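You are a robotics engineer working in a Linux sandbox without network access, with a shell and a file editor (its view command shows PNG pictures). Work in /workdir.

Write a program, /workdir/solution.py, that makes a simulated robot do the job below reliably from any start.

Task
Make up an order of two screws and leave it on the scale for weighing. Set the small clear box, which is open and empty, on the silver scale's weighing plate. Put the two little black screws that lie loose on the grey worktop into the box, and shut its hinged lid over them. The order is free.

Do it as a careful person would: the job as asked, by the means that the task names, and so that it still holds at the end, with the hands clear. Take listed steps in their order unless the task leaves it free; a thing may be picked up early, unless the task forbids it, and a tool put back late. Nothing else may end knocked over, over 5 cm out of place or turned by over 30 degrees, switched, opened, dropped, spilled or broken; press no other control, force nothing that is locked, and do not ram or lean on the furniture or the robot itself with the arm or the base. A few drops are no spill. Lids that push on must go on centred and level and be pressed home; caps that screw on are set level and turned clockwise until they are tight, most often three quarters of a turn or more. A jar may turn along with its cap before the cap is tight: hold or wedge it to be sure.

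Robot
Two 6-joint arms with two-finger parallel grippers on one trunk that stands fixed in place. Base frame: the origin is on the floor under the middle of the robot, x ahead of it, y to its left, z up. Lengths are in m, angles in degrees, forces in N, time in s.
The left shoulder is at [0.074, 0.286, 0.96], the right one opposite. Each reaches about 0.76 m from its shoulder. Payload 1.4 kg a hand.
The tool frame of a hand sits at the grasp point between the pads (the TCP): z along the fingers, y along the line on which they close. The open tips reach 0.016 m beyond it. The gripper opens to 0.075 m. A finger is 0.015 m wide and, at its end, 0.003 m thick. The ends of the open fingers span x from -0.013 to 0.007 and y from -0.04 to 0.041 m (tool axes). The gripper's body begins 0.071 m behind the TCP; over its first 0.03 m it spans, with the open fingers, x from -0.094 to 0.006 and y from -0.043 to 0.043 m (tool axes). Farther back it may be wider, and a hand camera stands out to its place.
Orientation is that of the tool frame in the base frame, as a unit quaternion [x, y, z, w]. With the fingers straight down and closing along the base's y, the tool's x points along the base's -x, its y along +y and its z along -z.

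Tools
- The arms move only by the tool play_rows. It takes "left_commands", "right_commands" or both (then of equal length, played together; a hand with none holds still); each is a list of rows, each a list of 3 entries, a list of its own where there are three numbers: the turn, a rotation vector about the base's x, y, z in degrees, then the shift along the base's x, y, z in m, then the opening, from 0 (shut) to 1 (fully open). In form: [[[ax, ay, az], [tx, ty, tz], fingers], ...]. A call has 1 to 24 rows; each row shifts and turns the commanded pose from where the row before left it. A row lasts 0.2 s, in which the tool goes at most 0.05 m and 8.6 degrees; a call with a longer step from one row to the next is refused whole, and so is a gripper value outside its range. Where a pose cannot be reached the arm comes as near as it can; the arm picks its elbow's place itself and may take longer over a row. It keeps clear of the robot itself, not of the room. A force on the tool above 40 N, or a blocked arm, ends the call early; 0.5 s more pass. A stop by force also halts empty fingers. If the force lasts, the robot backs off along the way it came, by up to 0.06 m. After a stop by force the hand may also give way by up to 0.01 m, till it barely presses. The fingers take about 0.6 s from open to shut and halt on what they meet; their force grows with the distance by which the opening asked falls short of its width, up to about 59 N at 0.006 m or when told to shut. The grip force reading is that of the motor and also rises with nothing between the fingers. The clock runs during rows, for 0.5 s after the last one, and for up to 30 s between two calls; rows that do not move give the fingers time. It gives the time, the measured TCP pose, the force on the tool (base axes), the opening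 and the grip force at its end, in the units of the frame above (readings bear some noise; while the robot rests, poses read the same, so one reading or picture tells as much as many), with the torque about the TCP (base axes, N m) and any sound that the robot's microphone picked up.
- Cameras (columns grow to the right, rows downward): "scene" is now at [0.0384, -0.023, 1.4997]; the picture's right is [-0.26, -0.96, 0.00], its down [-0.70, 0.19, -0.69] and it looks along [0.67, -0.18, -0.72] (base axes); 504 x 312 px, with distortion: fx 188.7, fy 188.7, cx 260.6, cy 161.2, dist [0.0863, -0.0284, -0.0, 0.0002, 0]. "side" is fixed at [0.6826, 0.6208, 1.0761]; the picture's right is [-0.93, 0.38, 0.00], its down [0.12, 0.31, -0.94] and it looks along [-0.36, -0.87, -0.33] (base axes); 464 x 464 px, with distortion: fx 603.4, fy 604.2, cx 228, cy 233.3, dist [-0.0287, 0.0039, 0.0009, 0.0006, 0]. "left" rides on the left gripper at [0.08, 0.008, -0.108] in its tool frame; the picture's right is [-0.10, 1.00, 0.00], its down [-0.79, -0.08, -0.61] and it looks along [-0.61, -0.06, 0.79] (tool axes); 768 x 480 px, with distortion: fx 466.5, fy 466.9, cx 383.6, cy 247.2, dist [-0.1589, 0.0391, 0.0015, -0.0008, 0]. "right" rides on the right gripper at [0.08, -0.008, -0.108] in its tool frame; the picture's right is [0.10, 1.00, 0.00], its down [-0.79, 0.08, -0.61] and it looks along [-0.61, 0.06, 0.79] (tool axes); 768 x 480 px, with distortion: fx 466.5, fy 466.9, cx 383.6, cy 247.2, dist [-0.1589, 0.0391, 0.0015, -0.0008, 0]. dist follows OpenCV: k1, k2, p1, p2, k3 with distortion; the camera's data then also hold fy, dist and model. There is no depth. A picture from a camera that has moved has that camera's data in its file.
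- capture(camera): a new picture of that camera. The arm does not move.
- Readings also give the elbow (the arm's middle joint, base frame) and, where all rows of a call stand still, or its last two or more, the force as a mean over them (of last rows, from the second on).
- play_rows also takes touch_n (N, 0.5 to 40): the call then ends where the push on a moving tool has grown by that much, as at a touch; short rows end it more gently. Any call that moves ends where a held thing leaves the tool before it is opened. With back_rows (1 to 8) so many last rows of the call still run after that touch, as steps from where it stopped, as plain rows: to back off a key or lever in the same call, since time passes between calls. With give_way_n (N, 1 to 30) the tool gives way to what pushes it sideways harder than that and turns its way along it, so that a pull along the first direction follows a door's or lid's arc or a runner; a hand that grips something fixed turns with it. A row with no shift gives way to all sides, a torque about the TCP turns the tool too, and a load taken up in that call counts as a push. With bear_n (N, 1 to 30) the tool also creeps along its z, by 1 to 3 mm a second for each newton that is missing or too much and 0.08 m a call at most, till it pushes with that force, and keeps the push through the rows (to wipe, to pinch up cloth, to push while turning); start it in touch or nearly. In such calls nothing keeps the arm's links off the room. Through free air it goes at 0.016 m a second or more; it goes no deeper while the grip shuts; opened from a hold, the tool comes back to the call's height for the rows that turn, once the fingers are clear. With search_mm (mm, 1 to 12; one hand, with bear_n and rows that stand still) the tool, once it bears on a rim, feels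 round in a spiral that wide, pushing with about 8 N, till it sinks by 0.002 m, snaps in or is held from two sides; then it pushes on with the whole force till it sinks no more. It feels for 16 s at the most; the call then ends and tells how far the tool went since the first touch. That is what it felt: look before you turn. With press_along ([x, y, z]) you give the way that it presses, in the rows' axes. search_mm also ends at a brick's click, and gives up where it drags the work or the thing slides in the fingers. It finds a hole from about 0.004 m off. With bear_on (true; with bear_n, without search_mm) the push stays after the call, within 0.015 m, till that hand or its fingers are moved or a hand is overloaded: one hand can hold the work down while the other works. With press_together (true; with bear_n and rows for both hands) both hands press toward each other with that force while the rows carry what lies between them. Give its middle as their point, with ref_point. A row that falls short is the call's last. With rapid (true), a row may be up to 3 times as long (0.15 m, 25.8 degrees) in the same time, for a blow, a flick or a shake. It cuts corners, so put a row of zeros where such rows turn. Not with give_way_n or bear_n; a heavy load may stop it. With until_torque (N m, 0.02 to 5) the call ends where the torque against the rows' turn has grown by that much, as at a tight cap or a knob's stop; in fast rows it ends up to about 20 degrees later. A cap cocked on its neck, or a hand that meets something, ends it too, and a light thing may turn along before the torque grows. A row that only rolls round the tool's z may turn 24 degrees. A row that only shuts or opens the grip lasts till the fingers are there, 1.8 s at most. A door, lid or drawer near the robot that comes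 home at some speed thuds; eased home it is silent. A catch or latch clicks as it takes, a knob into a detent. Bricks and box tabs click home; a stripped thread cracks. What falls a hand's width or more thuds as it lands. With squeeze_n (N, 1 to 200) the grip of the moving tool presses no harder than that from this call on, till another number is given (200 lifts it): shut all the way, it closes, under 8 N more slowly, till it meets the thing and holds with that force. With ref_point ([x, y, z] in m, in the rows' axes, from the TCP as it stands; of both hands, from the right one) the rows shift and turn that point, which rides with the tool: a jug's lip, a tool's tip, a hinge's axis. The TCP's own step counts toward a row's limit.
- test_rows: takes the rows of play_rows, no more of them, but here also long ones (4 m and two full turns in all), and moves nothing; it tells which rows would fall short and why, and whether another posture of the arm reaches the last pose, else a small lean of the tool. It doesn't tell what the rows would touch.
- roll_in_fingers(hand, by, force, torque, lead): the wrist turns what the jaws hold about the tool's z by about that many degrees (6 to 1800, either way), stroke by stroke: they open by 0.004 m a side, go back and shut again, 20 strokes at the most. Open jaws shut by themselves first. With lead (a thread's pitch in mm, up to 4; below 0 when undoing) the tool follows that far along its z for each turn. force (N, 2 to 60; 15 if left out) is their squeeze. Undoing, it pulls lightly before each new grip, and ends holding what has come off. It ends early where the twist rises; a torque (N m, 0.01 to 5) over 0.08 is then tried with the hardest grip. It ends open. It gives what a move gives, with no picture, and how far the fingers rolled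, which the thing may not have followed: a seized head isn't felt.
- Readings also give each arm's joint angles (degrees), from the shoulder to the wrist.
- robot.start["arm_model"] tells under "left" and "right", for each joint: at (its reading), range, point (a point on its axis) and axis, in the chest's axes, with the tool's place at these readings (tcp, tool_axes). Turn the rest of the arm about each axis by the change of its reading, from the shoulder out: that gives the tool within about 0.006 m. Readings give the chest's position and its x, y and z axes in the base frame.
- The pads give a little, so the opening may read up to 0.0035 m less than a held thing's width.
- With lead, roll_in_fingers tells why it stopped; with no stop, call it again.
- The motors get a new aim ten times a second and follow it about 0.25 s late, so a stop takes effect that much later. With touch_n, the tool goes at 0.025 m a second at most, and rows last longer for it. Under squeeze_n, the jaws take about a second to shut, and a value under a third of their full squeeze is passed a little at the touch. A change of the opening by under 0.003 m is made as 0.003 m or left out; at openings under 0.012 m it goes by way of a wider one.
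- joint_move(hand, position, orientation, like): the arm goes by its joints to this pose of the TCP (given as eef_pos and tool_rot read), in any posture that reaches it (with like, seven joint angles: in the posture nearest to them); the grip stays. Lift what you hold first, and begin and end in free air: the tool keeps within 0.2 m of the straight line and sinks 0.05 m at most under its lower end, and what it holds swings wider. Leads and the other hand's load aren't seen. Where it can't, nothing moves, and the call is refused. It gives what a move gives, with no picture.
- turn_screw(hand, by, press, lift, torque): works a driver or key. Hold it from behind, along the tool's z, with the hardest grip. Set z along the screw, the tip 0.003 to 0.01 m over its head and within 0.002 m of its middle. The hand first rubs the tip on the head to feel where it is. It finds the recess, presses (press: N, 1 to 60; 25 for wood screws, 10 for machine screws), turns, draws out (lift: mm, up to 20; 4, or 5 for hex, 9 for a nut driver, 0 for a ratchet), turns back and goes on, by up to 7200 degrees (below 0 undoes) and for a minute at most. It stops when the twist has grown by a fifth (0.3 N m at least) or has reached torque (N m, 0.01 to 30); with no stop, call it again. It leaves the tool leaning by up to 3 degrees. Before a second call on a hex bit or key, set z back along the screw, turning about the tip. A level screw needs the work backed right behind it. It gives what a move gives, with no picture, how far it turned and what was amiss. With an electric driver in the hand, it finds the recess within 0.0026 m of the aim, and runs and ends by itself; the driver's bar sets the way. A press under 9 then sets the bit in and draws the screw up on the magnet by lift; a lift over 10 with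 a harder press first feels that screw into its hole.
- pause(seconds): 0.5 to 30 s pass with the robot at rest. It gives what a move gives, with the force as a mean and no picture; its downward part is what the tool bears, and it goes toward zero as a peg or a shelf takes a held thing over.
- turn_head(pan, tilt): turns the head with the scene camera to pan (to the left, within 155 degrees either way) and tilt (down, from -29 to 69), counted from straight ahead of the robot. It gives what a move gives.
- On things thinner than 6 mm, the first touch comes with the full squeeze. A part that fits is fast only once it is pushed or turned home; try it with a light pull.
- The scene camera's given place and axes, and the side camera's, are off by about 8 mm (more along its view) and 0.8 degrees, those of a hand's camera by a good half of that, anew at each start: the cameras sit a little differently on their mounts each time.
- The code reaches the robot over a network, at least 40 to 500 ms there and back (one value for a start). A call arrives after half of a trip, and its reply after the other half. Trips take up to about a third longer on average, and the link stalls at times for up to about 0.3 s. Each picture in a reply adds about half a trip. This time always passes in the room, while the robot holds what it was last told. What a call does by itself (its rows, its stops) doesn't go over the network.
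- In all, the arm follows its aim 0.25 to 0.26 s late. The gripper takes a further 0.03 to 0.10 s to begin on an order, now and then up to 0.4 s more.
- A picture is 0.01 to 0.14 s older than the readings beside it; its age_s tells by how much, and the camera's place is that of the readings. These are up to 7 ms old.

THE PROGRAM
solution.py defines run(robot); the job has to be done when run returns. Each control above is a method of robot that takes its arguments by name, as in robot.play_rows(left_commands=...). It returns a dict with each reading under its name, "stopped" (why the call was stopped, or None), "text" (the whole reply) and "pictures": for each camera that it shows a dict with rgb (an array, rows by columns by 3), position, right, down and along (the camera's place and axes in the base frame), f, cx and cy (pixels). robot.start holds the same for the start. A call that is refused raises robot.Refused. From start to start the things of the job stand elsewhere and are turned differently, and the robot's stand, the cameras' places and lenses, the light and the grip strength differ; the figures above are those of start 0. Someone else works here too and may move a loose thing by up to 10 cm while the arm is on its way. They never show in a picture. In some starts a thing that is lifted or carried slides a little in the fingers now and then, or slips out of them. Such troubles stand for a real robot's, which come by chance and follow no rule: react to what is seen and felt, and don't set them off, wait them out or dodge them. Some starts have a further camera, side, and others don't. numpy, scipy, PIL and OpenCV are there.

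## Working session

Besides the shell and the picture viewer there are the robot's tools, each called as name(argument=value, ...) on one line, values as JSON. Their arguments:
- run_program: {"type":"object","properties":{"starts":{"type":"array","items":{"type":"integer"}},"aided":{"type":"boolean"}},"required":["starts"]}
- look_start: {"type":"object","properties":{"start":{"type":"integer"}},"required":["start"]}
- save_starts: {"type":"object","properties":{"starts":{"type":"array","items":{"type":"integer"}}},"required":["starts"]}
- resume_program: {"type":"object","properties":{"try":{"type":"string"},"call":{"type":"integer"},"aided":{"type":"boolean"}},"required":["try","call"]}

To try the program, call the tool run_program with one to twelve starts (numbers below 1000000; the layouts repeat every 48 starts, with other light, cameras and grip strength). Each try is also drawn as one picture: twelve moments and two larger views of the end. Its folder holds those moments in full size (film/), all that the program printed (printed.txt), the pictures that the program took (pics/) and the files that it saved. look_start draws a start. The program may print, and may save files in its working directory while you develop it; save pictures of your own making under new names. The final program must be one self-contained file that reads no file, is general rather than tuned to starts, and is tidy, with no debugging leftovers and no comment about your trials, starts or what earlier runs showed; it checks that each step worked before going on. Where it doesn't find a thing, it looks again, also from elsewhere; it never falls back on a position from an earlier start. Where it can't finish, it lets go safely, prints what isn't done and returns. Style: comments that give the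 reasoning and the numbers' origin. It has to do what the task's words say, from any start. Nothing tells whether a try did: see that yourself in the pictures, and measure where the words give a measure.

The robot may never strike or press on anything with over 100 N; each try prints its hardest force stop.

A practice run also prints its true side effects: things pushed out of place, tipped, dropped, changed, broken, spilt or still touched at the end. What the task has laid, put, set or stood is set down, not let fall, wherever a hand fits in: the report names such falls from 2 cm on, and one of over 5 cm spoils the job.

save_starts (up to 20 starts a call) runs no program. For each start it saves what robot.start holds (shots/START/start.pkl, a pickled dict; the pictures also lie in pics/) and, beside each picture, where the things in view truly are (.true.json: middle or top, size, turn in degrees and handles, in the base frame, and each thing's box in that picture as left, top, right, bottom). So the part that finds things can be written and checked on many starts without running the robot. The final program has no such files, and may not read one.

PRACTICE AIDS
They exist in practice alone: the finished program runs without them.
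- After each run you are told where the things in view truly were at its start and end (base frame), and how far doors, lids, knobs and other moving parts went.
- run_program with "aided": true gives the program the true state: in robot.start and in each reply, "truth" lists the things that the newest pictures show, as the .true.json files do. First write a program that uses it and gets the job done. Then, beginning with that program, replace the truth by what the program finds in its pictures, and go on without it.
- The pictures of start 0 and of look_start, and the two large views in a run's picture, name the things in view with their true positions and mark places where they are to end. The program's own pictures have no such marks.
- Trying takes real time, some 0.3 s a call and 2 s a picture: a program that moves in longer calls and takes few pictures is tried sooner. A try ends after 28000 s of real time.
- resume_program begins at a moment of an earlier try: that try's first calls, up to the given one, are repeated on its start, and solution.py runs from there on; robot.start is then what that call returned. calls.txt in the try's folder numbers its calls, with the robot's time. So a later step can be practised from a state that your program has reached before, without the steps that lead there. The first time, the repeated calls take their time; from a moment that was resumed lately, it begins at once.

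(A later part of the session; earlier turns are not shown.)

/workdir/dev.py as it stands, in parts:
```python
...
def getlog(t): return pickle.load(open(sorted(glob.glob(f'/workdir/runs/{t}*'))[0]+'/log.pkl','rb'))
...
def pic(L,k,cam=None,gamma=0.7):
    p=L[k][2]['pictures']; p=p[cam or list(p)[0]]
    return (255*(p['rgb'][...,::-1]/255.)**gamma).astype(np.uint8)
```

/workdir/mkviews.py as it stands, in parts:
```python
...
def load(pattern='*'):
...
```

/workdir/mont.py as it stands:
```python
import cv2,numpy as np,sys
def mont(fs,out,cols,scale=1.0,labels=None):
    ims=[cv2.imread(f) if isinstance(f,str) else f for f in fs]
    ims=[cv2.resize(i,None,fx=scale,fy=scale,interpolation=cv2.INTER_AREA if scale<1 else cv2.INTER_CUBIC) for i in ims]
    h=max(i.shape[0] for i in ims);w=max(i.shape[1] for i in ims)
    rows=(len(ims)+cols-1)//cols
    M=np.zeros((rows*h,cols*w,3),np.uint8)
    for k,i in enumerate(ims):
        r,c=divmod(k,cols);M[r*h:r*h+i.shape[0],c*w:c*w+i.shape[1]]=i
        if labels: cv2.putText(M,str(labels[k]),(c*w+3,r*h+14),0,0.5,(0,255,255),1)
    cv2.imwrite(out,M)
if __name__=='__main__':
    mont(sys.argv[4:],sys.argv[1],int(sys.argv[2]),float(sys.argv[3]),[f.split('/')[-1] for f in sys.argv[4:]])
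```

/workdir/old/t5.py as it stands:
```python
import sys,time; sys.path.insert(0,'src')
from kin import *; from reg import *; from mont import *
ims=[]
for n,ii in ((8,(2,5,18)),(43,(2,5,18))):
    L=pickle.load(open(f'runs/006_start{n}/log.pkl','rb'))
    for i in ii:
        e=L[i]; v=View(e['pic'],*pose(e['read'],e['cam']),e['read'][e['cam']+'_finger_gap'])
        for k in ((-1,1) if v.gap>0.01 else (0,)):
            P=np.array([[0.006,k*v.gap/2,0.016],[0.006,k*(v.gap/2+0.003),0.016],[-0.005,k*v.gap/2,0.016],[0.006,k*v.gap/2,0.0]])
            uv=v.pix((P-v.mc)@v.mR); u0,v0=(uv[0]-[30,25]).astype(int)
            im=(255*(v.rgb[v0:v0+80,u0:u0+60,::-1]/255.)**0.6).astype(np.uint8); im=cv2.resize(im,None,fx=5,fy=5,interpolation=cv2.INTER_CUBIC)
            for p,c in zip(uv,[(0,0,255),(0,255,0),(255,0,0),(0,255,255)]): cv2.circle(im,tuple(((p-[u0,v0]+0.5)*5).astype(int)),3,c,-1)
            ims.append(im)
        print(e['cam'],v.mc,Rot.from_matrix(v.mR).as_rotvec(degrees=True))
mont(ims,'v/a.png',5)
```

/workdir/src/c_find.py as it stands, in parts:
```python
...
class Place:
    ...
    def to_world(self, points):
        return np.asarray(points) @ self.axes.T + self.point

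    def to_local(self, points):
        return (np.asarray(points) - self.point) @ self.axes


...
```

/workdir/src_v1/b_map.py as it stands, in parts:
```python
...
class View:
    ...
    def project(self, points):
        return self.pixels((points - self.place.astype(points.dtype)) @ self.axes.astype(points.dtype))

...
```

run_program(starts=[3,18,45,7,31,43], aided=true)

```text
start 3: the program ran to its end; ended at 158 s after 90 calls; force stops 0; side effects: none; picture: runs/019_start3/film.png
truly, at the start (base frame, m): clear screw box middle [0.6, -0.083, 0.785], turned 78.0 degrees; kitchen scale pan top [0.528, 0.113, 0.798], turned -90.0 degrees; motor screw middle [0.48, -0.125, 0.783], turned -117.0 degrees; screw box top [0.6, -0.083, 0.784], turned 78.0 degrees; motor screw middle [0.558, 0.264, 0.783], turned 77.0 degrees; screw box lid middle [0.568, -0.077, 0.8], turned to 150.0 degrees (shut 0.0, open 150.0); kitchen scale tare button middle [0.424, 0.058, 0.799], slid to -0.0 (shut 0.0, open 0.002); kitchen scale middle [0.51, 0.113, 0.789], turned -90.0 degrees; top drawer middle [0.561, 0.06, 0.668], slid to 0.0 (shut 0.0, open 0.365); top second parts cabinet drawer middle [0.765, 0.108, 1.015], slid to 0.0 (shut 0.0, open 0.125)
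truly, at the end (base frame, m): clear screw box middle [0.524, 0.098, 0.803], turned 150.0 degrees; kitchen scale pan top [0.528, 0.113, 0.798], turned -90.0 degrees; motor screw middle [0.516, 0.111, 0.805], turned -137.0 degrees; screw box top [0.524, 0.098, 0.802], turned 150.0 degrees; motor screw middle [0.538, 0.09, 0.804], turned -14.0 degrees; screw box lid middle [0.524, 0.098, 0.81], turned to -0.0 degrees (shut 0.0, open 150.0); kitchen scale tare button middle [0.424, 0.058, 0.799], slid to -0.0 (shut 0.0, open 0.002); kitchen scale middle [0.51, 0.113, 0.789], turned -90.0 degrees; sprung minus contact middle [0.418, 0.599, 0.776], slid to -0.0 (shut 0.0, open 0.005); test button middle [0.463, 0.593, 0.771], slid to -0.0 (shut 0.0, open 0.003); bench brush middle [0.3, 0.64, 0.764], turned -80.0 degrees; cell tester middle [0.45, 0.62, 0.765], turned -99.0 degrees; steel parts dish middle [0.595, 0.5, 0.767], turned -90.0 degrees; aa battery middle [0.544, 0.6, 0.757], turned -70.0 degrees
truly, parts that move: screw box lid turns from 0 (shut) to 150 (open) degrees: 150 at the start, -0 to 150 on the way, -0 at the end; kitchen scale tare button slides from 0 (shut) to 2 (open) mm: -0 at the start, -0 to -0 on the way, -0 at the end; top drawer slides from 0 (shut) to 365 (open) mm: 0 at the start, 0 to 0 on the way, 0 at the end; top second parts cabinet drawer slides from 0 (shut) to 125 (open) mm: 0 at the start, 0 to 0 on the way, 0 at the end; sprung minus contact slides from 0 (shut) to 5 (open) mm: -0 at the start, -0 to -0 on the way, -0 at the end; test button slides from 0 (shut) to 3 (open) mm: -0 at the start, -0 to -0 on the way, -0 at the end; top right parts cabinet drawer slides from 0 (shut) to 125 (open) mm: 0 at the start, 0 to 0 on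 the way, 0 at the end; middle right parts cabinet drawer slides from 0 (shut) to 125 (open) mm: 0 at the start, 0 to 0 on the way, 0 at the end

start 18: the program ran to its end; ended at 23 s after 15 calls; force stops 0; side effects: none; picture: runs/019_start18/film.png
truly, at the start (base frame, m): clear screw box middle [0.536, -0.184, 0.785], turned 41.0 degrees; kitchen scale pan top [0.617, 0.082, 0.798], turned -135.0 degrees; motor screw middle [0.451, 0.088, 0.783], turned 51.0 degrees; screw box top [0.536, -0.184, 0.784], turned 41.0 degrees; motor screw middle [0.644, 0.242, 0.783], turned 110.0 degrees; screw box lid middle [0.515, -0.159, 0.8], turned to 150.0 degrees (shut 0.0, open 150.0); kitchen scale tare button middle [0.504, 0.117, 0.799], slid to -0.0 (shut 0.0, open 0.002); kitchen scale middle [0.604, 0.095, 0.789], turned -135.0 degrees
truly, at the end (base frame, m): clear screw box middle [0.536, -0.184, 0.785], turned 41.0 degrees; kitchen scale pan top [0.617, 0.082, 0.798], turned -135.0 degrees; motor screw middle [0.451, 0.088, 0.783], turned 51.0 degrees; screw box top [0.536, -0.184, 0.784], turned 41.0 degrees; motor screw middle [0.644, 0.242, 0.783], turned 110.0 degrees; screw box lid middle [0.515, -0.159, 0.8], turned to 150.0 degrees (shut 0.0, open 150.0); kitchen scale tare button middle [0.504, 0.117, 0.799], slid to -0.0 (shut 0.0, open 0.002); top right parts cabinet drawer middle [0.657, -0.213, 1.015], slid to 0.0 (shut 0.0, open 0.125); middle right parts cabinet drawer middle [0.657, -0.213, 0.917], slid to 0.0 (shut 0.0, open 0.125); motor screw middle [0.638, -0.194, 0.795], turned -115.0 degrees; bottom right parts cabinet drawer middle [0.657, -0.213, 0.82], slid to 0.0 (shut 0.0, open 0.125); kitchen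 scale middle [0.604, 0.095, 0.789], turned -135.0 degrees
truly, parts that move: screw box lid turns from 0 (shut) to 150 (open) degrees: 150 at the start, 150 to 150 on the way, 150 at the end; kitchen scale tare button slides from 0 (shut) to 2 (open) mm: -0 at the start, -0 to -0 on the way, -0 at the end; top right parts cabinet drawer slides from 0 (shut) to 125 (open) mm: 0 at the start, 0 to 0 on the way, 0 at the end; middle right parts cabinet drawer slides from 0 (shut) to 125 (open) mm: 0 at the start, 0 to 0 on the way, 0 at the end; bottom right parts cabinet drawer slides from 0 (shut) to 125 (open) mm: 0 at the start, 0 to 0 on the way, 0 at the end; top third parts cabinet drawer slides from 0 (shut) to 125 (open) mm: 0 at the start, 0 to 0 on the way, 0 at the end; middle third parts cabinet drawer slides from 0 (shut) to 125 (open) mm: 0 at the start, 0 to 0 on the way, 0 at the end; bottom third parts cabinet drawer slides from 0 (shut) to 125 (open) mm: 0 at the start, 0 to 0 on the way, 0 at the end
Not done: no arm can reach to carry the box

start 45: the program ran to its end; ended at 20 s after 15 calls; force stops 0; side effects: none; picture: runs/019_start45/film.png
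truly, at the start (base frame, m): clear screw box middle [0.534, -0.24, 0.785], turned 32.0 degrees; kitchen scale pan top [0.636, -0.057, 0.798], turned -135.0 degrees; motor screw middle [0.369, -0.122, 0.783], turned 6.0 degrees; screw box top [0.534, -0.24, 0.784], turned 32.0 degrees; motor screw middle [0.707, 0.19, 0.783], turned 55.0 degrees; screw box lid middle [0.517, -0.212, 0.8], turned to 150.0 degrees (shut 0.0, open 150.0); kitchen scale tare button middle [0.524, -0.022, 0.799], slid to -0.0 (shut 0.0, open 0.002); kitchen scale middle [0.624, -0.044, 0.789], turned -135.0 degrees
truly, at the end (base frame, m): clear screw box middle [0.534, -0.24, 0.785], turned 32.0 degrees; kitchen scale pan top [0.636, -0.057, 0.798], turned -135.0 degrees; motor screw middle [0.369, -0.122, 0.783], turned 6.0 degrees; screw box top [0.534, -0.24, 0.784], turned 32.0 degrees; motor screw middle [0.707, 0.19, 0.783], turned 55.0 degrees; screw box lid middle [0.517, -0.212, 0.8], turned to 150.0 degrees (shut 0.0, open 150.0); top right parts cabinet drawer middle [0.657, -0.283, 1.015], slid to 0.0 (shut 0.0, open 0.125); middle right parts cabinet drawer middle [0.657, -0.283, 0.917], slid to 0.0 (shut 0.0, open 0.125); motor screw middle [0.638, -0.264, 0.795], turned -115.0 degrees; bottom right parts cabinet drawer middle [0.657, -0.283, 0.82], slid to 0.0 (shut 0.0, open 0.125); kitchen scale tare button middle [0.524, -0.022, 0.799], slid to -0.0 (shut 0.0, open 0.002)
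truly, parts that move: screw box lid turns from 0 (shut) to 150 (open) degrees: 150 at the start, 150 to 150 on the way, 150 at the end; kitchen scale tare button slides from 0 (shut) to 2 (open) mm: -0 at the start, -0 to -0 on the way, -0 at the end; top right parts cabinet drawer slides from 0 (shut) to 125 (open) mm: 0 at the start, 0 to 0 on the way, 0 at the end; middle right parts cabinet drawer slides from 0 (shut) to 125 (open) mm: 0 at the start, 0 to 0 on the way, 0 at the end; bottom right parts cabinet drawer slides from 0 (shut) to 125 (open) mm: 0 at the start, 0 to 0 on the way, 0 at the end; top third parts cabinet drawer slides from 0 (shut) to 125 (open) mm: 0 at the start, 0 to 0 on the way, 0 at the end; middle third parts cabinet drawer slides from 0 (shut) to 125 (open) mm: 0 at the start, 0 to 0 on the way, 0 at the end; bottom third parts cabinet drawer slides from 0 (shut) to 125 (open) mm: 0 at the start, 0 to 0 on the way, 0 at the end
Not done: no arm can reach to carry the box

start 7: the program ran to its end; ended at 188 s after 111 calls; force stops 0; side effects: none; picture: runs/019_start7/film.png
truly, at the start (base frame, m): clear screw box middle [0.53, -0.173, 0.785], turned 89.0 degrees; kitchen scale pan top [0.578, 0.035, 0.798], turned -90.0 degrees; motor screw middle [0.449, -0.212, 0.783], turned 104.0 degrees; screw box top [0.53, -0.173, 0.784], turned 89.0 degrees; motor screw middle [0.658, 0.202, 0.783], turned -104.0 degrees; screw box lid middle [0.498, -0.172, 0.8], turned to 150.0 degrees (shut 0.0, open 150.0); kitchen scale tare button middle [0.474, -0.02, 0.799], slid to -0.0 (shut 0.0, open 0.002); kitchen scale middle [0.56, 0.035, 0.789], turned -90.0 degrees
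truly, at the end (base frame, m): clear screw box middle [0.56, 0.02, 0.803], turned 149.0 degrees; kitchen scale pan top [0.578, 0.035, 0.798], turned -90.0 degrees; motor screw middle [0.553, 0.033, 0.805], turned -146.0 degrees; screw box top [0.56, 0.02, 0.802], turned 149.0 degrees; motor screw middle [0.569, 0.016, 0.804], turned 153.0 degrees; screw box lid middle [0.561, 0.02, 0.81], turned to 0.0 degrees (shut 0.0, open 150.0); bench brush middle [0.35, 0.59, 0.764], turned -80.0 degrees; kitchen scale tare button middle [0.474, -0.02, 0.799], slid to -0.0 (shut 0.0, open 0.002); test button middle [0.513, 0.543, 0.771], slid to -0.0 (shut 0.0, open 0.003); cell tester middle [0.5, 0.57, 0.765], turned -99.0 degrees; kitchen scale middle [0.56, 0.035, 0.789], turned -90.0 degrees; battery tin middle [0.15, 0.67, 0.775], turned -90.0 degrees
truly, parts that move: screw box lid turns from 0 (shut) to 150 (open) degrees: 150 at the start, 0 to 150 on the way, 0 at the end; kitchen scale tare button slides from 0 (shut) to 2 (open) mm: -0 at the start, -0 to -0 on the way, -0 at the end; test button slides from 0 (shut) to 3 (open) mm: -0 at the start, -0 to -0 on the way, -0 at the end; top drawer slides from 0 (shut) to 365 (open) mm: 0 at the start, 0 to 0 on the way, 0 at the end; middle right parts cabinet drawer slides from 0 (shut) to 125 (open) mm: 0 at the start, 0 to 0 on the way, 0 at the end; top right parts cabinet drawer slides from 0 (shut) to 125 (open) mm: 0 at the start, 0 to 0 on the way, 0 at the end; bottom right parts cabinet drawer slides from 0 (shut) to 125 (open) mm: 0 at the start, 0 to 0 on the way, 0 at the end; middle third parts cabinet drawer slides from 0 (shut) to 125 (open) mm: 0 at the start, 0 to 0 on the way, 0 at the end
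#49 the screw isn't gripped as meant
#65 the screw isn't gripped as meant
#68 the screw isn't where it was

start 31: the program ran to its end; ended at 336 s after 158 calls; force stops 1, the hardest at 40 N; side effects: none; picture: runs/019_start31/film.png
truly, at the start (base frame, m): clear screw box middle [0.566, -0.096, 0.785], turned 178.0 degrees; kitchen scale pan top [0.594, 0.06, 0.798], turned -90.0 degrees; motor screw middle [0.619, -0.123, 0.783], turned -99.0 degrees; screw box top [0.566, -0.096, 0.784], turned 178.0 degrees; motor screw middle [0.587, 0.247, 0.783], turned -101.0 degrees; screw box lid middle [0.565, -0.128, 0.8], turned to 150.0 degrees (shut 0.0, open 150.0); kitchen scale tare button middle [0.49, 0.005, 0.799], slid to -0.0 (shut 0.0, open 0.002); kitchen scale middle [0.576, 0.06, 0.789], turned -90.0 degrees; top drawer middle [0.561, 0.06, 0.668], slid to 0.0 (shut 0.0, open 0.365)
truly, at the end (base frame, m): clear screw box middle [0.595, 0.046, 0.803], turned -135.0 degrees; kitchen scale pan top [0.594, 0.06, 0.798], turned -90.0 degrees; motor screw middle [0.601, 0.049, 0.804], turned -169.0 degrees; screw box top [0.595, 0.046, 0.802], turned -135.0 degrees; motor screw middle [0.583, 0.04, 0.804], turned 162.0 degrees; screw box lid middle [0.594, 0.046, 0.81], turned to -0.0 degrees (shut 0.0, open 150.0); kitchen scale tare button middle [0.49, 0.005, 0.799], slid to -0.0 (shut 0.0, open 0.002); bench brush middle [0.3, 0.64, 0.764], turned -80.0 degrees; cell tester middle [0.45, 0.62, 0.765], turned -99.0 degrees; kitchen scale middle [0.576, 0.06, 0.789], turned -90.0 degrees; steel parts dish middle [0.595, 0.5, 0.767], turned -90.0 degrees; aa battery middle [0.544, 0.6, 0.757], turned -70.0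 degrees
truly, parts that move: screw box lid turns from 0 (shut) to 150 (open) degrees: 150 at the start, -0 to 150 on the way, -0 at the end; kitchen scale tare button slides from 0 (shut) to 2 (open) mm: -0 at the start, -0 to -0 on the way, -0 at the end; top drawer slides from 0 (shut) to 365 (open) mm: 0 at the start, 0 to 0 on the way, 0 at the end; top right parts cabinet drawer slides from 0 (shut) to 125 (open) mm: 0 at the start, 0 to 0 on the way, 0 at the end; middle right parts cabinet drawer slides from 0 (shut) to 125 (open) mm: 0 at the start, 0 to 0 on the way, 0 at the end; bottom right parts cabinet drawer slides from 0 (shut) to 125 (open) mm: 0 at the start, 0 to 0 on the way, 0 at the end; middle third parts cabinet drawer slides from 0 (shut) to 125 (open) mm: 0 at the start, 0 to 0 on the way, 0 at the end; top third parts cabinet drawer slides from 0 (shut) to 125 (open) mm: 0 at the start, 0 to 0 on the way, 0 at the end
#17 the box isn't where it was
#38 stopped in row 1 (left hand): the force on the tool passed its limit a
#53 the screw isn't gripped as meant
#63 the screw isn't gripped as meant
#74 the screw isn't gripped as meant
#79 the screw isn't where it was

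start 43: the program ran to its end; ended at 187 s after 100 calls; force stops 0; side effects: none; picture: runs/019_start43/film.png
truly, at the start (base frame, m): clear screw box middle [0.47, -0.206, 0.785], turned -101.0 degrees; kitchen scale pan top [0.522, 0.01, 0.798], turned -90.0 degrees; motor screw middle [0.522, -0.225, 0.783], turned 120.0 degrees; screw box top [0.47, -0.206, 0.784], turned -101.0 degrees; motor screw middle [0.547, 0.132, 0.783], turned -127.0 degrees; screw box lid middle [0.502, -0.212, 0.8], turned to 150.0 degrees (shut 0.0, open 150.0); kitchen scale tare button middle [0.418, -0.045, 0.799], slid to -0.0 (shut 0.0, open 0.002); kitchen scale middle [0.504, 0.01, 0.789], turned -90.0 degrees; top drawer middle [0.511, 0.01, 0.668], slid to 0.0 (shut 0.0, open 0.365); motor screw middle [0.688, 0.155, 0.892], turned -70.0 degrees; top second parts cabinet drawer middle [0.715, 0.058, 1.015], slid to 0.0 (shut 0.0, open 0.125); top third parts cabinet drawer middle [0.715, -0.039, 1.015], slid to 0.0 (shut 0.0, open 0.125); middle second parts cabinet drawer middle [0.715, 0.058, 0.917], slid to 0.0 (shut 0.0, open 0.125); middle third parts cabinet drawer middle [0.715, -0.039, 0.917], slid to 0.0 (shut 0.0, open 0.125)
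truly, at the end (base frame, m): clear screw box middle [0.527, 0.019, 0.803], turned -49.0 degrees; kitchen scale pan top [0.522, 0.01, 0.798], turned -90.0 degrees; motor screw middle [0.512, 0.024, 0.805], turned -148.0 degrees; screw box top [0.527, 0.019, 0.802], turned -49.0 degrees; motor screw middle [0.529, 0.011, 0.805], turned 149.0 degrees; screw box lid middle [0.527, 0.019, 0.81], turned to -0.0 degrees (shut 0.0, open 150.0); kitchen scale tare button middle [0.418, -0.045, 0.799], slid to -0.0 (shut 0.0, open 0.002); steel parts dish middle [0.545, 0.45, 0.767], turned -90.0 degrees; bench brush middle [0.25, 0.59, 0.764], turned -80.0 degrees; cell tester middle [0.4, 0.57, 0.765], turned -99.0 degrees; kitchen scale middle [0.504, 0.01, 0.789], turned -90.0 degrees; top left parts cabinet drawer middle [0.715, 0.155, 1.015], slid to 0.0 (shut 0.0, open 0.125); middle left parts cabinet drawer middle [0.715, 0.155, 0.917], slid to 0.0 (shut 0.0, open 0.125)
truly, parts that move: screw box lid turns from 0 (shut) to 150 (open) degrees: 150 at the start, 0 to 150 on the way, -0 at the end; kitchen scale tare button slides from 0 (shut) to 2 (open) mm: -0 at the start, -0 to -0 on the way, -0 at the end; top drawer slides from 0 (shut) to 365 (open) mm: 0 at the start, 0 to 0 on the way, 0 at the end; top second parts cabinet drawer slides from 0 (shut) to 125 (open) mm: 0 at the start, 0 to 0 on the way, 0 at the end; top third parts cabinet drawer slides from 0 (shut) to 125 (open) mm: 0 at the start, 0 to 0 on the way, 0 at the end; middle second parts cabinet drawer slides from 0 (shut) to 125 (open) mm: 0 at the start, 0 to 0 on the way, 0 at the end; middle third parts cabinet drawer slides from 0 (shut) to 125 (open) mm: 0 at the start, 0 to 0 on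 the way, 0 at the end; top right parts cabinet drawer slides from 0 (shut) to 125 (open) mm: 0 at the start, 0 to 0 on the way, 0 at the end
#55 the screw isn't where it was
#63 the screw isn't gripped as meant
```

```bash
cd /workdir && (python3 mkviews.py 019 >/dev/null 2>&1 &) ; grep -h "spot_box\|scale" runs/019_start{18,45}/notes.txt | cut -c1-220; sed -n '/^#3[0-9] screw\|^#4[0-9] screw/,$p' runs/019_start7/notes.txt | grep -v "box (" | sed 's/box \[[^|]*|//; s/| lid.*//' | sed -n '7,26p' | cut -c1-150; echo; grep -v "box (" runs/019_start31/notes.txt | sed 's/box \[[^|]*|//; s/| lid.*//'| sed -n '11,52p' | cut -c1-150
```

```text
#15 spot_box (0.5193,-0.1907,39.8; 0.69) (0.5193,-0.1907,-140.2; 0.43) 
#15 [543, 469, 628, 600, 427, 767] scale (0.5918,0.0873,-46.2; 0.63) cab (0.3631,-0.3826,-46.5; 67.00) box (0.5193,-0.1907,39.8; 0.69) scr (0.6348,0.2331,110.0; 0.96) (0.4389,0.0836,50.0; 0.96) 
#15 spot_box (0.5364,-0.2532,30.0; 0.72) (0.5364,-0.2532,29.9; 0.72) 
#15 [850, 749, 920, 902, 433, 1062] scale (0.6306,-0.0601,-47.4; 0.50) cab (0.4112,-0.4333,-46.5; 92.00) box (0.5364,-0.2532,30.0; 0.72) scr (0.7219,0.1728,55.0; 0.97) (0.3747,-0.1304,5.0; 0.97) 
#49 SETBACK the screw isn't gripped as meant  scr [0.558, 0.043, 0.805] y-145 | scr [0.672, 0.196, 0.782] y-132 
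#52 look l 281 [0.9 0.3 1.2]  scr [0.558, 0.043, 0.805] y-145 | scr [0.672, 0.196, 0.782] y-132 
#54 look l 344 [-0.4  1.2  0.2]  scr [0.558, 0.043, 0.805] y-145 | scr [0.672, 0.196, 0.782] y-132 
#56 look l 211 [-0.8 -0.2  0.3]  scr [0.558, 0.043, 0.805] y-145 | scr [0.672, 0.196, 0.782] y-132 
#58 look l 378 [-0.5  1.5 -0.4]  scr [0.558, 0.043, 0.805] y-145 | scr [0.672, 0.196, 0.782] y-132 
#58 screw (0.6822,0.1941,-140.0; 0.96) <4.1 left [683. 195. 781.] h30 l40 b-10 (-10, False)> 
#60 look l 130 [ 0.2 -3.1 -0.5]  scr [0.558, 0.043, 0.805] y-145 | scr [0.672, 0.196, 0.782] y-132 
#60 (0.6805,0.1932,-140.0; 0.95) 
#62 down [-0.  -0.1  1.9] F [-11.4, 0.9, 2.3] gap 0.0198 0.1 
#63 look l 82 [ 0.8 -2.9  0.2]  scr [0.558, 0.043, 0.805] y-145 | scr [0.672, 0.196, 0.782] y-132 
#64 shut [ 4.  -1.1  5.3] F [-4.3, 0.1, 2.8] gap 0.0 43.2 
#65 SETBACK the screw isn't gripped as meant  scr [0.558, 0.043, 0.805] y-145 | scr [0.676, 0.198, 0.782] y-145 
#66 screw (0.6801,0.3825,-120.0; 0.85) <3.6 left [681. 383. 781.] h60 l40 b-10 (0, False)> 
#68 look l 0 [0. 0. 0.]  scr [0.558, 0.043, 0.805] y-145 | scr [0.676, 0.198, 0.782] y-145 
#68 
#68 SETBACK the screw isn't where it was  scr [0.558, 0.043, 0.805] y-145 | scr [0.676, 0.198, 0.782] y-145 
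#71 look l 274 [0.6 0.7 1.7]  scr [0.558, 0.043, 0.805] y-145 | scr [0.676, 0.198, 0.782] y-145 
#73 look l 191 [-1.1  1.7  0.4]  scr [0.558, 0.043, 0.805] y-145 | scr [0.676, 0.198, 0.782] y-145 
#75 look l 372 [-0.3  1.1  0.7]  scr [0.558, 0.043, 0.805] y-145 | scr [0.676, 0.198, 0.782] y-145 
#77 look l 355 [-1.4  1.8 -0.5]  scr [0.558, 0.043, 0.805] y-145 | scr [0.676, 0.198, 0.782] y-145 

#28 over pan [ 0.   1.  14.8] F [-10.8, 4.9, -0.5] gap 0.0018 52.1 
#29 down [ 0.5 -0.1 -2.2] F [4.3, -1.1, 3.3] gap 0.0018 51.8 
#32 look l 209 [-0.7  0.3 -0.3]  scr [0.619, -0.123, 0.783] y-99 | scr [0.587, 0.247, 0.783] y-101 
#32 screw (0.5813,0.2402,-105.0; 0.95) <2.3 left [581. 239. 781.] h75 l20 b-10 (0, False)> 
#34 look l 183 [ 0.4 -1.6  1.5]  scr [0.619, -0.123, 0.783] y-99 | scr [0.587, 0.247, 0.783] y-101 
#34 (0.5814,0.2398,-100.0; 0.87) 
#36 down [0.6 0.7 2.4] F [2.2, -0.7, 3.6] gap 0.0198 0.1 
#37 look l 146 [ 0.6 -1.2  1.8]  scr [0.619, -0.123, 0.783] y-99 | scr [0.587, 0.247, 0.783] y-101 
#38 !! stopped in row 1 (left hand): the force on the tool passed its limit at 40 N (the readings are from after the stop); the commanded pose is now 
#38 SETBACK stopped in row 1 (left hand): the force on the tool passed its limit at 40 N (the readings are from after the stop); the commanded pose is
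#41 screw (0.6092,-0.1311,-95.0; 0.97) <4.4 right [ 609. -132.  782.] h85 l20 b-20 (0, False)> 
#44 look r 177 [ 0.8 -0.6  0.4]  scr [0.619, -0.123, 0.783] y-99 | scr [0.587, 0.249, 0.783] y-103 
#44 (0.6103,-0.1326,-95.0; 0.87) 
#50 down [ 1.6 -0.5  4. ] F [-0.5, -0.5, 4.7] gap 0.0202 0.1 
#51 look r 118 [ 0.7 -0.8  0.6]  scr [0.619, -0.123, 0.783] y-99 | scr [0.587, 0.249, 0.783] y-103 
#52 shut [ 3.  -0.9  4. ] F [-4.3, -1.2, 2.8] gap 0.0 37.2 
#53 SETBACK the screw isn't gripped as meant  scr [0.62, -0.123, 0.783] y-98 | scr [0.587, 0.249, 0.783] y-103 
#56 look r 466 [-1.2  0.3 -0.3]  scr [0.619, -0.123, 0.783] y-97 | scr [0.587, 0.249, 0.783] y-103 
#56 screw (0.6105,-0.1312,-90.0; 0.95) <4.4 right [ 610. -132.  782.] h90 l20 b-20 (0, False)> 
#58 look r 235 [ 0.7 -1.1 -0.3]  scr [0.619, -0.123, 0.783] y-97 | scr [0.587, 0.249, 0.783] y-103 
#58 (0.6108,-0.1322,-90.0; 0.90) 
#60 down [0.4 0.5 3.4] F [-1.7, 0.0, 3.7] gap 0.0198 0.1 
#61 look r 126 [ 1.3 -3.5  0.6]  scr [0.619, -0.123, 0.783] y-97 | scr [0.587, 0.249, 0.783] y-103 
#62 shut [ 0.3 -2.4  2.5] F [-2.6, -1.4, 2.7] gap 0.0 40.2 
#63 SETBACK the screw isn't gripped as meant  scr [0.627, -0.124, 0.782] y-99 | scr [0.587, 0.249, 0.783] y-103 
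#64 screw (0.5813,0.2404,-105.0; 0.95) <2.3 left [581. 239. 781.] h75 l20 b-10 (0, False)> 
#67 look l 178 [1.1 0.6 1.6]  scr [0.627, -0.124, 0.782] y-99 | scr [0.587, 0.249, 0.783] y-103 
#67 (0.5817,0.2420,-105.0; 0.88) 
#71 down [ 2.  -1.2  3. ] F [-3.4, 0.8, 2.6] gap 0.02 0.1 
#72 look l 140 [ 1.  -0.5  1.6]  scr [0.627, -0.124, 0.782] y-99 | scr [0.587, 0.249, 0.783] y-103 
#73 shut [ 4.9 -4.1  4.8] F [-2.8, 0.7, 2.2] gap 0.0 39.7 
#74 SETBACK the screw isn't gripped as meant  scr [0.627, -0.124, 0.782] y-99 | scr [0.595, 0.25, 0.782] y-98 
#77 look l 423 [-1.1  0.8  2.5]  scr [0.627, -0.124, 0.782] y-99 | scr [0.595, 0.25, 0.782] y-98 
#77 screw (0.5885,0.2434,-105.0; 0.92) <2.3 left [588. 242. 781.] h75 l20 b-10 (0, False)> 
#79 look l 206 [0.9 0.9 0.8]  scr [0.627, -0.124, 0.782] y-99 | scr [0.595, 0.25, 0.782] y-98 
#79 
#79 SETBACK the screw isn't where it was  scr [0.627, -0.124, 0.782] y-99 | scr [0.595, 0.25, 0.782] y-98 
#82 look l 407 [-0.5 -0.   1.3]  scr [0.627, -0.124, 0.782] y-99 | scr [0.595, 0.25, 0.782] y-98 
#82 screw (0.5887,0.2433,-105.0; 0.93) <2.3 left [588. 242. 781.] h75 l20 b-10 (0, False)> 
#84 look l 205 [ 1.2  0.3 -0. ]  scr [0.627, -0.124, 0.782] y-99 | scr [0.595, 0.25, 0.782] y-98 
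#84 (0.5885,0.2430,-110.0; 0.83) 
#86 down [ 0.6 -0.8  0.7] F [2.6, -1.5, 3.6] gap 0.0202 0.1 
```

```bash
cd /workdir && grep -v "box (" runs/019_start31/notes.txt | sed 's/box \[[^|]*|//; s/| lid.*//'| sed -n '53,200p' | grep "screw (\|down\|shut" | cut -c1-130; grep -h "screw (\|down\|shut" runs/019_start{7,43}/notes.txt | cut -c1-130;  python3 -c "
exec(open('dev.py').read())
ims=[];ls=[]
for t,ks in (('019_start31',(37,51,61,72,87)),('019_start7',(47,63)),('018_start42',(43,))):
    L=getlog(t)
    for k in ks:
        if L[k][0]=='capture': ims.append(cv2.resize(pic(L,k)[130:250,310:470],None,fx=2.3,fy=2.3,interpolation=cv2.INTER_CUBIC)); ls.append(t[9:]+'#%d'%k)
mont(ims,'v/a.png',4,1,ls)"
```

```text
#88 shut [-2.   1.   1.1] F [-7.6, 1.0, 3.1] gap 0.004 52.2 
#119 screw (0.6158,-0.1317,-115.0; 0.93) <3.6 right [ 616. -131.  781.] h55 l34 b-10 (-10, False)> 
#125 down [1.6 2.  2.4] F [0.6, -0.3, 3.5] gap 0.02 0.1 
#127 shut [ 0.8 -0.1  3. ] F [0.0, 0.0, 2.7] gap 0.004 52.3 
#144 down [-0.2 -0.3  1. ] F [6.0, 4.0, 1.6] gap 0.075 0.1 
#19 down [1.1 0.9 1.2] F [-3.0, -0.6, 1.7] gap 0.0204 0.0 
#20 shut [2.1 0.5 1.4] F [-4.2, -1.2, 0.7] gap 0.0016 56.5 
#23 down [2.7 0.8 1.8] F [0.2, -0.3, 4.0] gap 0.0016 57.1 
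#26 screw (0.4563,-0.2152,105.0; 0.96) <1.3 right [ 456. -214.  780.] h-75 l20 b0 (0, False)> 
#30 down [0.9 0.5 1.6] F [0.9, 0.9, 4.5] gap 0.0196 0.1 
#32 shut [-0.2  0.3  2.6] F [2.2, 0.0, 5.1] gap 0.004 56.6 
#41 screw (0.6683,0.1989,-105.0; 0.96) <5.2 left [668. 199. 782.] h65 l28 b-20 (-10, False)> 
#46 down [ 0.6 -2.1  3.4] F [-3.9, 1.5, 3.1] gap 0.02 0.2 
#48 shut [ 1.9 -1.9  3. ] F [1.2, -0.2, 3.1] gap 0.0 43.3 
#58 screw (0.6822,0.1941,-140.0; 0.96) <4.1 left [683. 195. 781.] h30 l40 b-10 (-10, False)> 
#62 down [-0.  -0.1  1.9] F [-11.4, 0.9, 2.3] gap 0.0198 0.1 
#64 shut [ 4.  -1.1  5.3] F [-4.3, 0.1, 2.8] gap 0.0 43.2 
#66 screw (0.6801,0.3825,-120.0; 0.85) <3.6 left [681. 383. 781.] h60 l40 b-10 (0, False)> 
#77 screw (0.6850,0.1955,-150.0; 0.96) <3.5 left [686. 196. 781.] h30 l40 b-10 (0, False)> 
#81 down [ 1.8 -1.   3. ] F [0.8, -0.7, 1.4] gap 0.0202 0.1 
#83 shut [ 2.9 -0.4  2.3] F [-0.3, -0.5, 1.7] gap 0.004 57.1 
#97 down [1.2 1.  1.8] F [6.0, -3.8, 1.8] gap 0.0748 0.0 
#19 down [1.  0.7 0.9] F [0.7, 0.1, -0.5] gap 0.0197 0.1 
#20 shut [2.2 0.8 1.1] F [-0.7, 1.0, 0.3] gap 0.0017 56.2 
#23 down [-0.1 -0.   0.1] F [-9.3, -6.1, 3.4] gap 0.0017 56.2 
#26 screw (0.5460,0.1462,-125.0; 0.96) <1.7 left [546. 146. 780.] h55 l28 b0 (0, False)> 
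#34 down [0.6 0.1 1.5] F [2.4, -2.0, 4.1] gap 0.0201 0.3 
#36 shut [ 0.  -1.7  1.7] F [1.2, -1.2, 4.2] gap 0.0039 56.0 
#53 screw (0.5314,-0.2112,125.0; 0.96) <1.6 right [ 531. -211.  780.] h-55 l28 b0 (0, False)> 
#56 screw (0.5802,-0.1866,-125.0; 0.92) <3.2 right [ 581. -186.  781.] h55 l40 b-10 (0, False)> 
#60 down [0.3 0.2 2.7] F [-1.3, -0.2, 4.1] gap 0.0206 0.0 
#62 shut [ 2.  -1.   4.9] F [-1.1, -0.2, 2.8] gap 0.0 38.3 
#66 screw (0.5866,-0.1883,-145.0; 0.94) <3.3 right [ 588. -188.  781.] h35 l40 b-10 (0, False)> 
#71 down [1.  0.8 2.7] F [-4.4, -0.4, 5.1] gap 0.0201 0.3 
#73 shut [1.2 0.7 2.8] F [-0.3, 0.0, 3.6] gap 0.0039 56.4 
#86 down [-0.1 -0.2  2. ] F [2.8, -1.5, 3.9] gap 0.0745 0.1 
```

View /workdir/v/a.png

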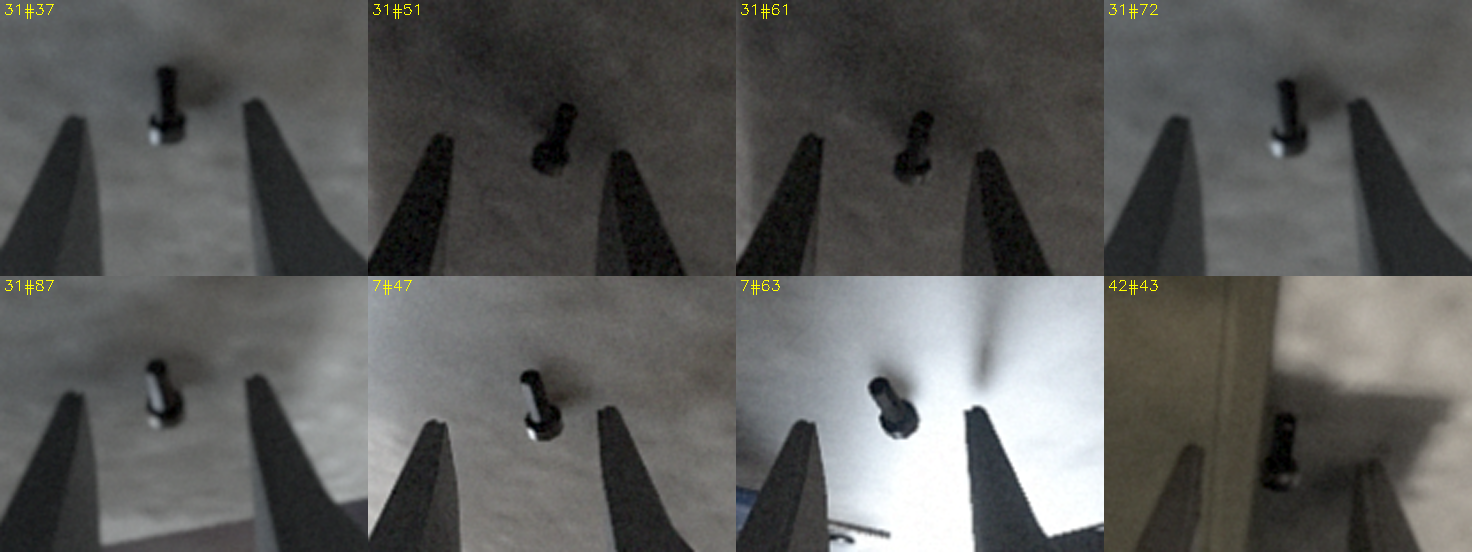

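```bash
cd /workdir && ls v/views; cat > t12.py <<'EOF'
exec(open('/workdir/mkviews.py').read())
ims=[]
for t in ('019_start18','019_start45'):
    E=list(load(t)); e=E[0]; print(e['cab'].to_local(e['box'].point), e['cab'].to_local(e['scale'].point))
    for e in E[:3]:
        v=e['view']; im=(255*(v.rgb[...,::-1]/255.)**0.7).astype(np.uint8).copy()
        c=e['cab']; P=c.to_world([(x,y,z) for y in np.arange(0.2,0.7,0.005) for x,z in((0,0),(-0.014,0.03))])
        for p in v.project(P): cv2.circle(im,tuple(np.round(p).astype(int)),1,(0,0,255),-1)
        ims.append(im)
mont(ims,'/workdir/v/a.png',3,0.62,list(range(6)))
EOF
python3 t12.py
```

```text
014_start12.pkl
014_start18.pkl
014_start45.pkl
014_start7.pkl
018_start0.pkl
018_start3.pkl
018_start42.pkl
018_start8.pkl
019_start18.pkl
019_start3.pkl
019_start31.pkl
019_start43.pkl
019_start45.pkl
019_start7.pkl
[-0.03  0.24  0.  ] [-0.18  0.49  0.02]
[-0.05  0.21  0.  ] [-0.12  0.42  0.02]
```

View /workdir/v/a.png

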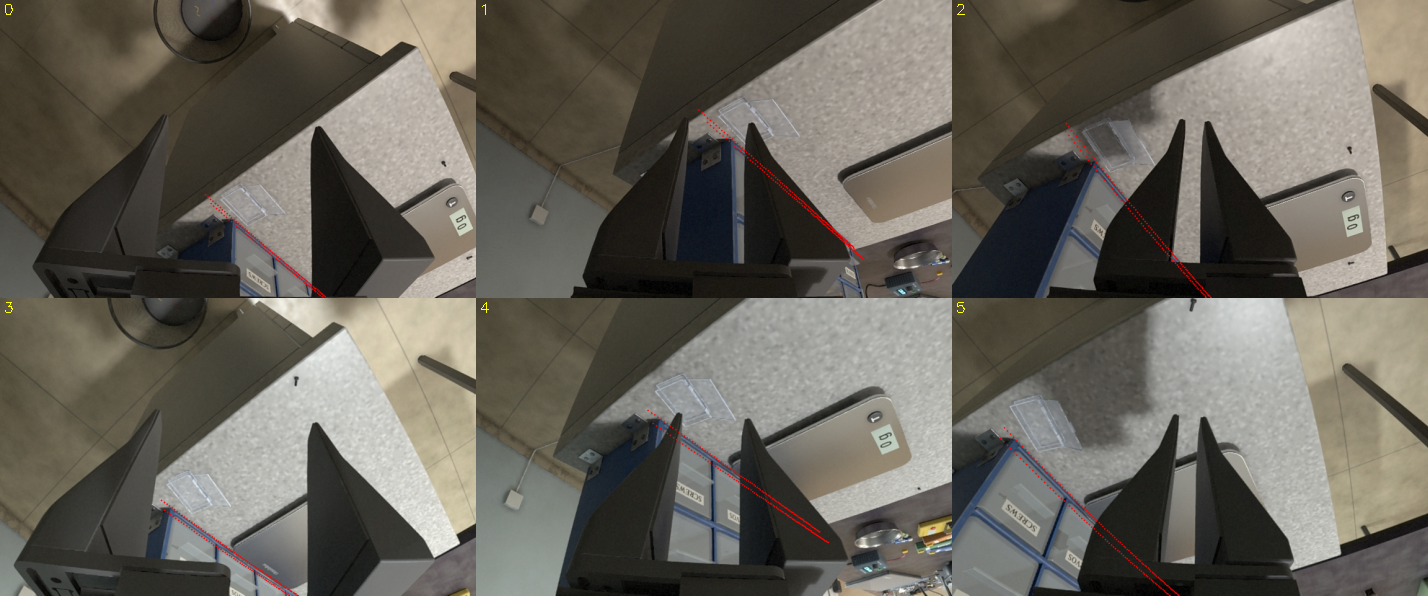

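```bash
cd /workdir && cat t5.py | head -12; python3 - <<'EOF'
import json,glob
import numpy as np
seen={}
for f in glob.glob('shots/42/pics/*.true.json')+glob.glob('shots/0/pics/*.true.json'):
    d=json.load(open(f))
    for t in (d if isinstance(d,list) else d.get('things',d)):
        if 'cabinet' in t['name']: seen[t['name']]=(t['centre'],t.get('handles'),t.get('size'))
for k,v in sorted(seen.items()): print(k[:14],v)
EOF
python3 -c "
from PIL import Image
im=Image.open('/workdir/shots/3/pics/000_side.png') if __import__('os').path.exists('/workdir/shots/3/pics/000_side.png') else Image.open('/workdir/start0/pics/000_side.png')
a=Image.open('/workdir/start0/pics/000_side.png')
exec(open('/workdir/dev.py').read())
L=getlog('019_start3'); ks=[k for k,e in enumerate(L) if e[0]=='capture']
mont([cv2.resize(np.array(im.convert('RGB'))[...,::-1],(720,720)),cv2.resize(pic(L,ks[6]),(1152,720))[:,216:936]],'/workdir/v/a.png',2,1,[0,1])"
```

```text
exec(open('/workdir/dev.py').read())
import json
class Fake:
    def __init__(s,st): s.start=st
def truth(n):
    T={}
    for f in sorted(glob.glob(f'/workdir/shots/{n}/pics/*.true.json')):
        for t in json.load(open(f))['things']: T[(t['name'],tuple(t.get('centre',t.get('top'))))]=t
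    return list(T.values())
if __name__=='__main__':
    st=pickle.load(open('/workdir/shots/8/start.pkl','rb')); a=Arm(Fake(st),'right',Room())
    print(a.pose, a.kinematics.axes[4], a.bearing(a.pose.tip))
bottom right p ([0.715, -0.136, 0.82], [[0.632, -0.136, 0.837]], None)
middle right p ([0.715, -0.136, 0.917], [[0.632, -0.136, 0.934]], None)
middle second  ([0.715, 0.058, 0.917], [[0.632, 0.058, 0.934]], None)
middle third p ([0.715, -0.039, 0.917], [[0.632, -0.039, 0.934]], None)
top right part ([0.715, -0.136, 1.015], [[0.632, -0.136, 1.032]], None)
top second par ([0.715, 0.058, 1.015], [[0.632, 0.058, 1.032]], None)
top third part ([0.715, -0.039, 1.015], [[0.632, -0.039, 1.032]], None)
```

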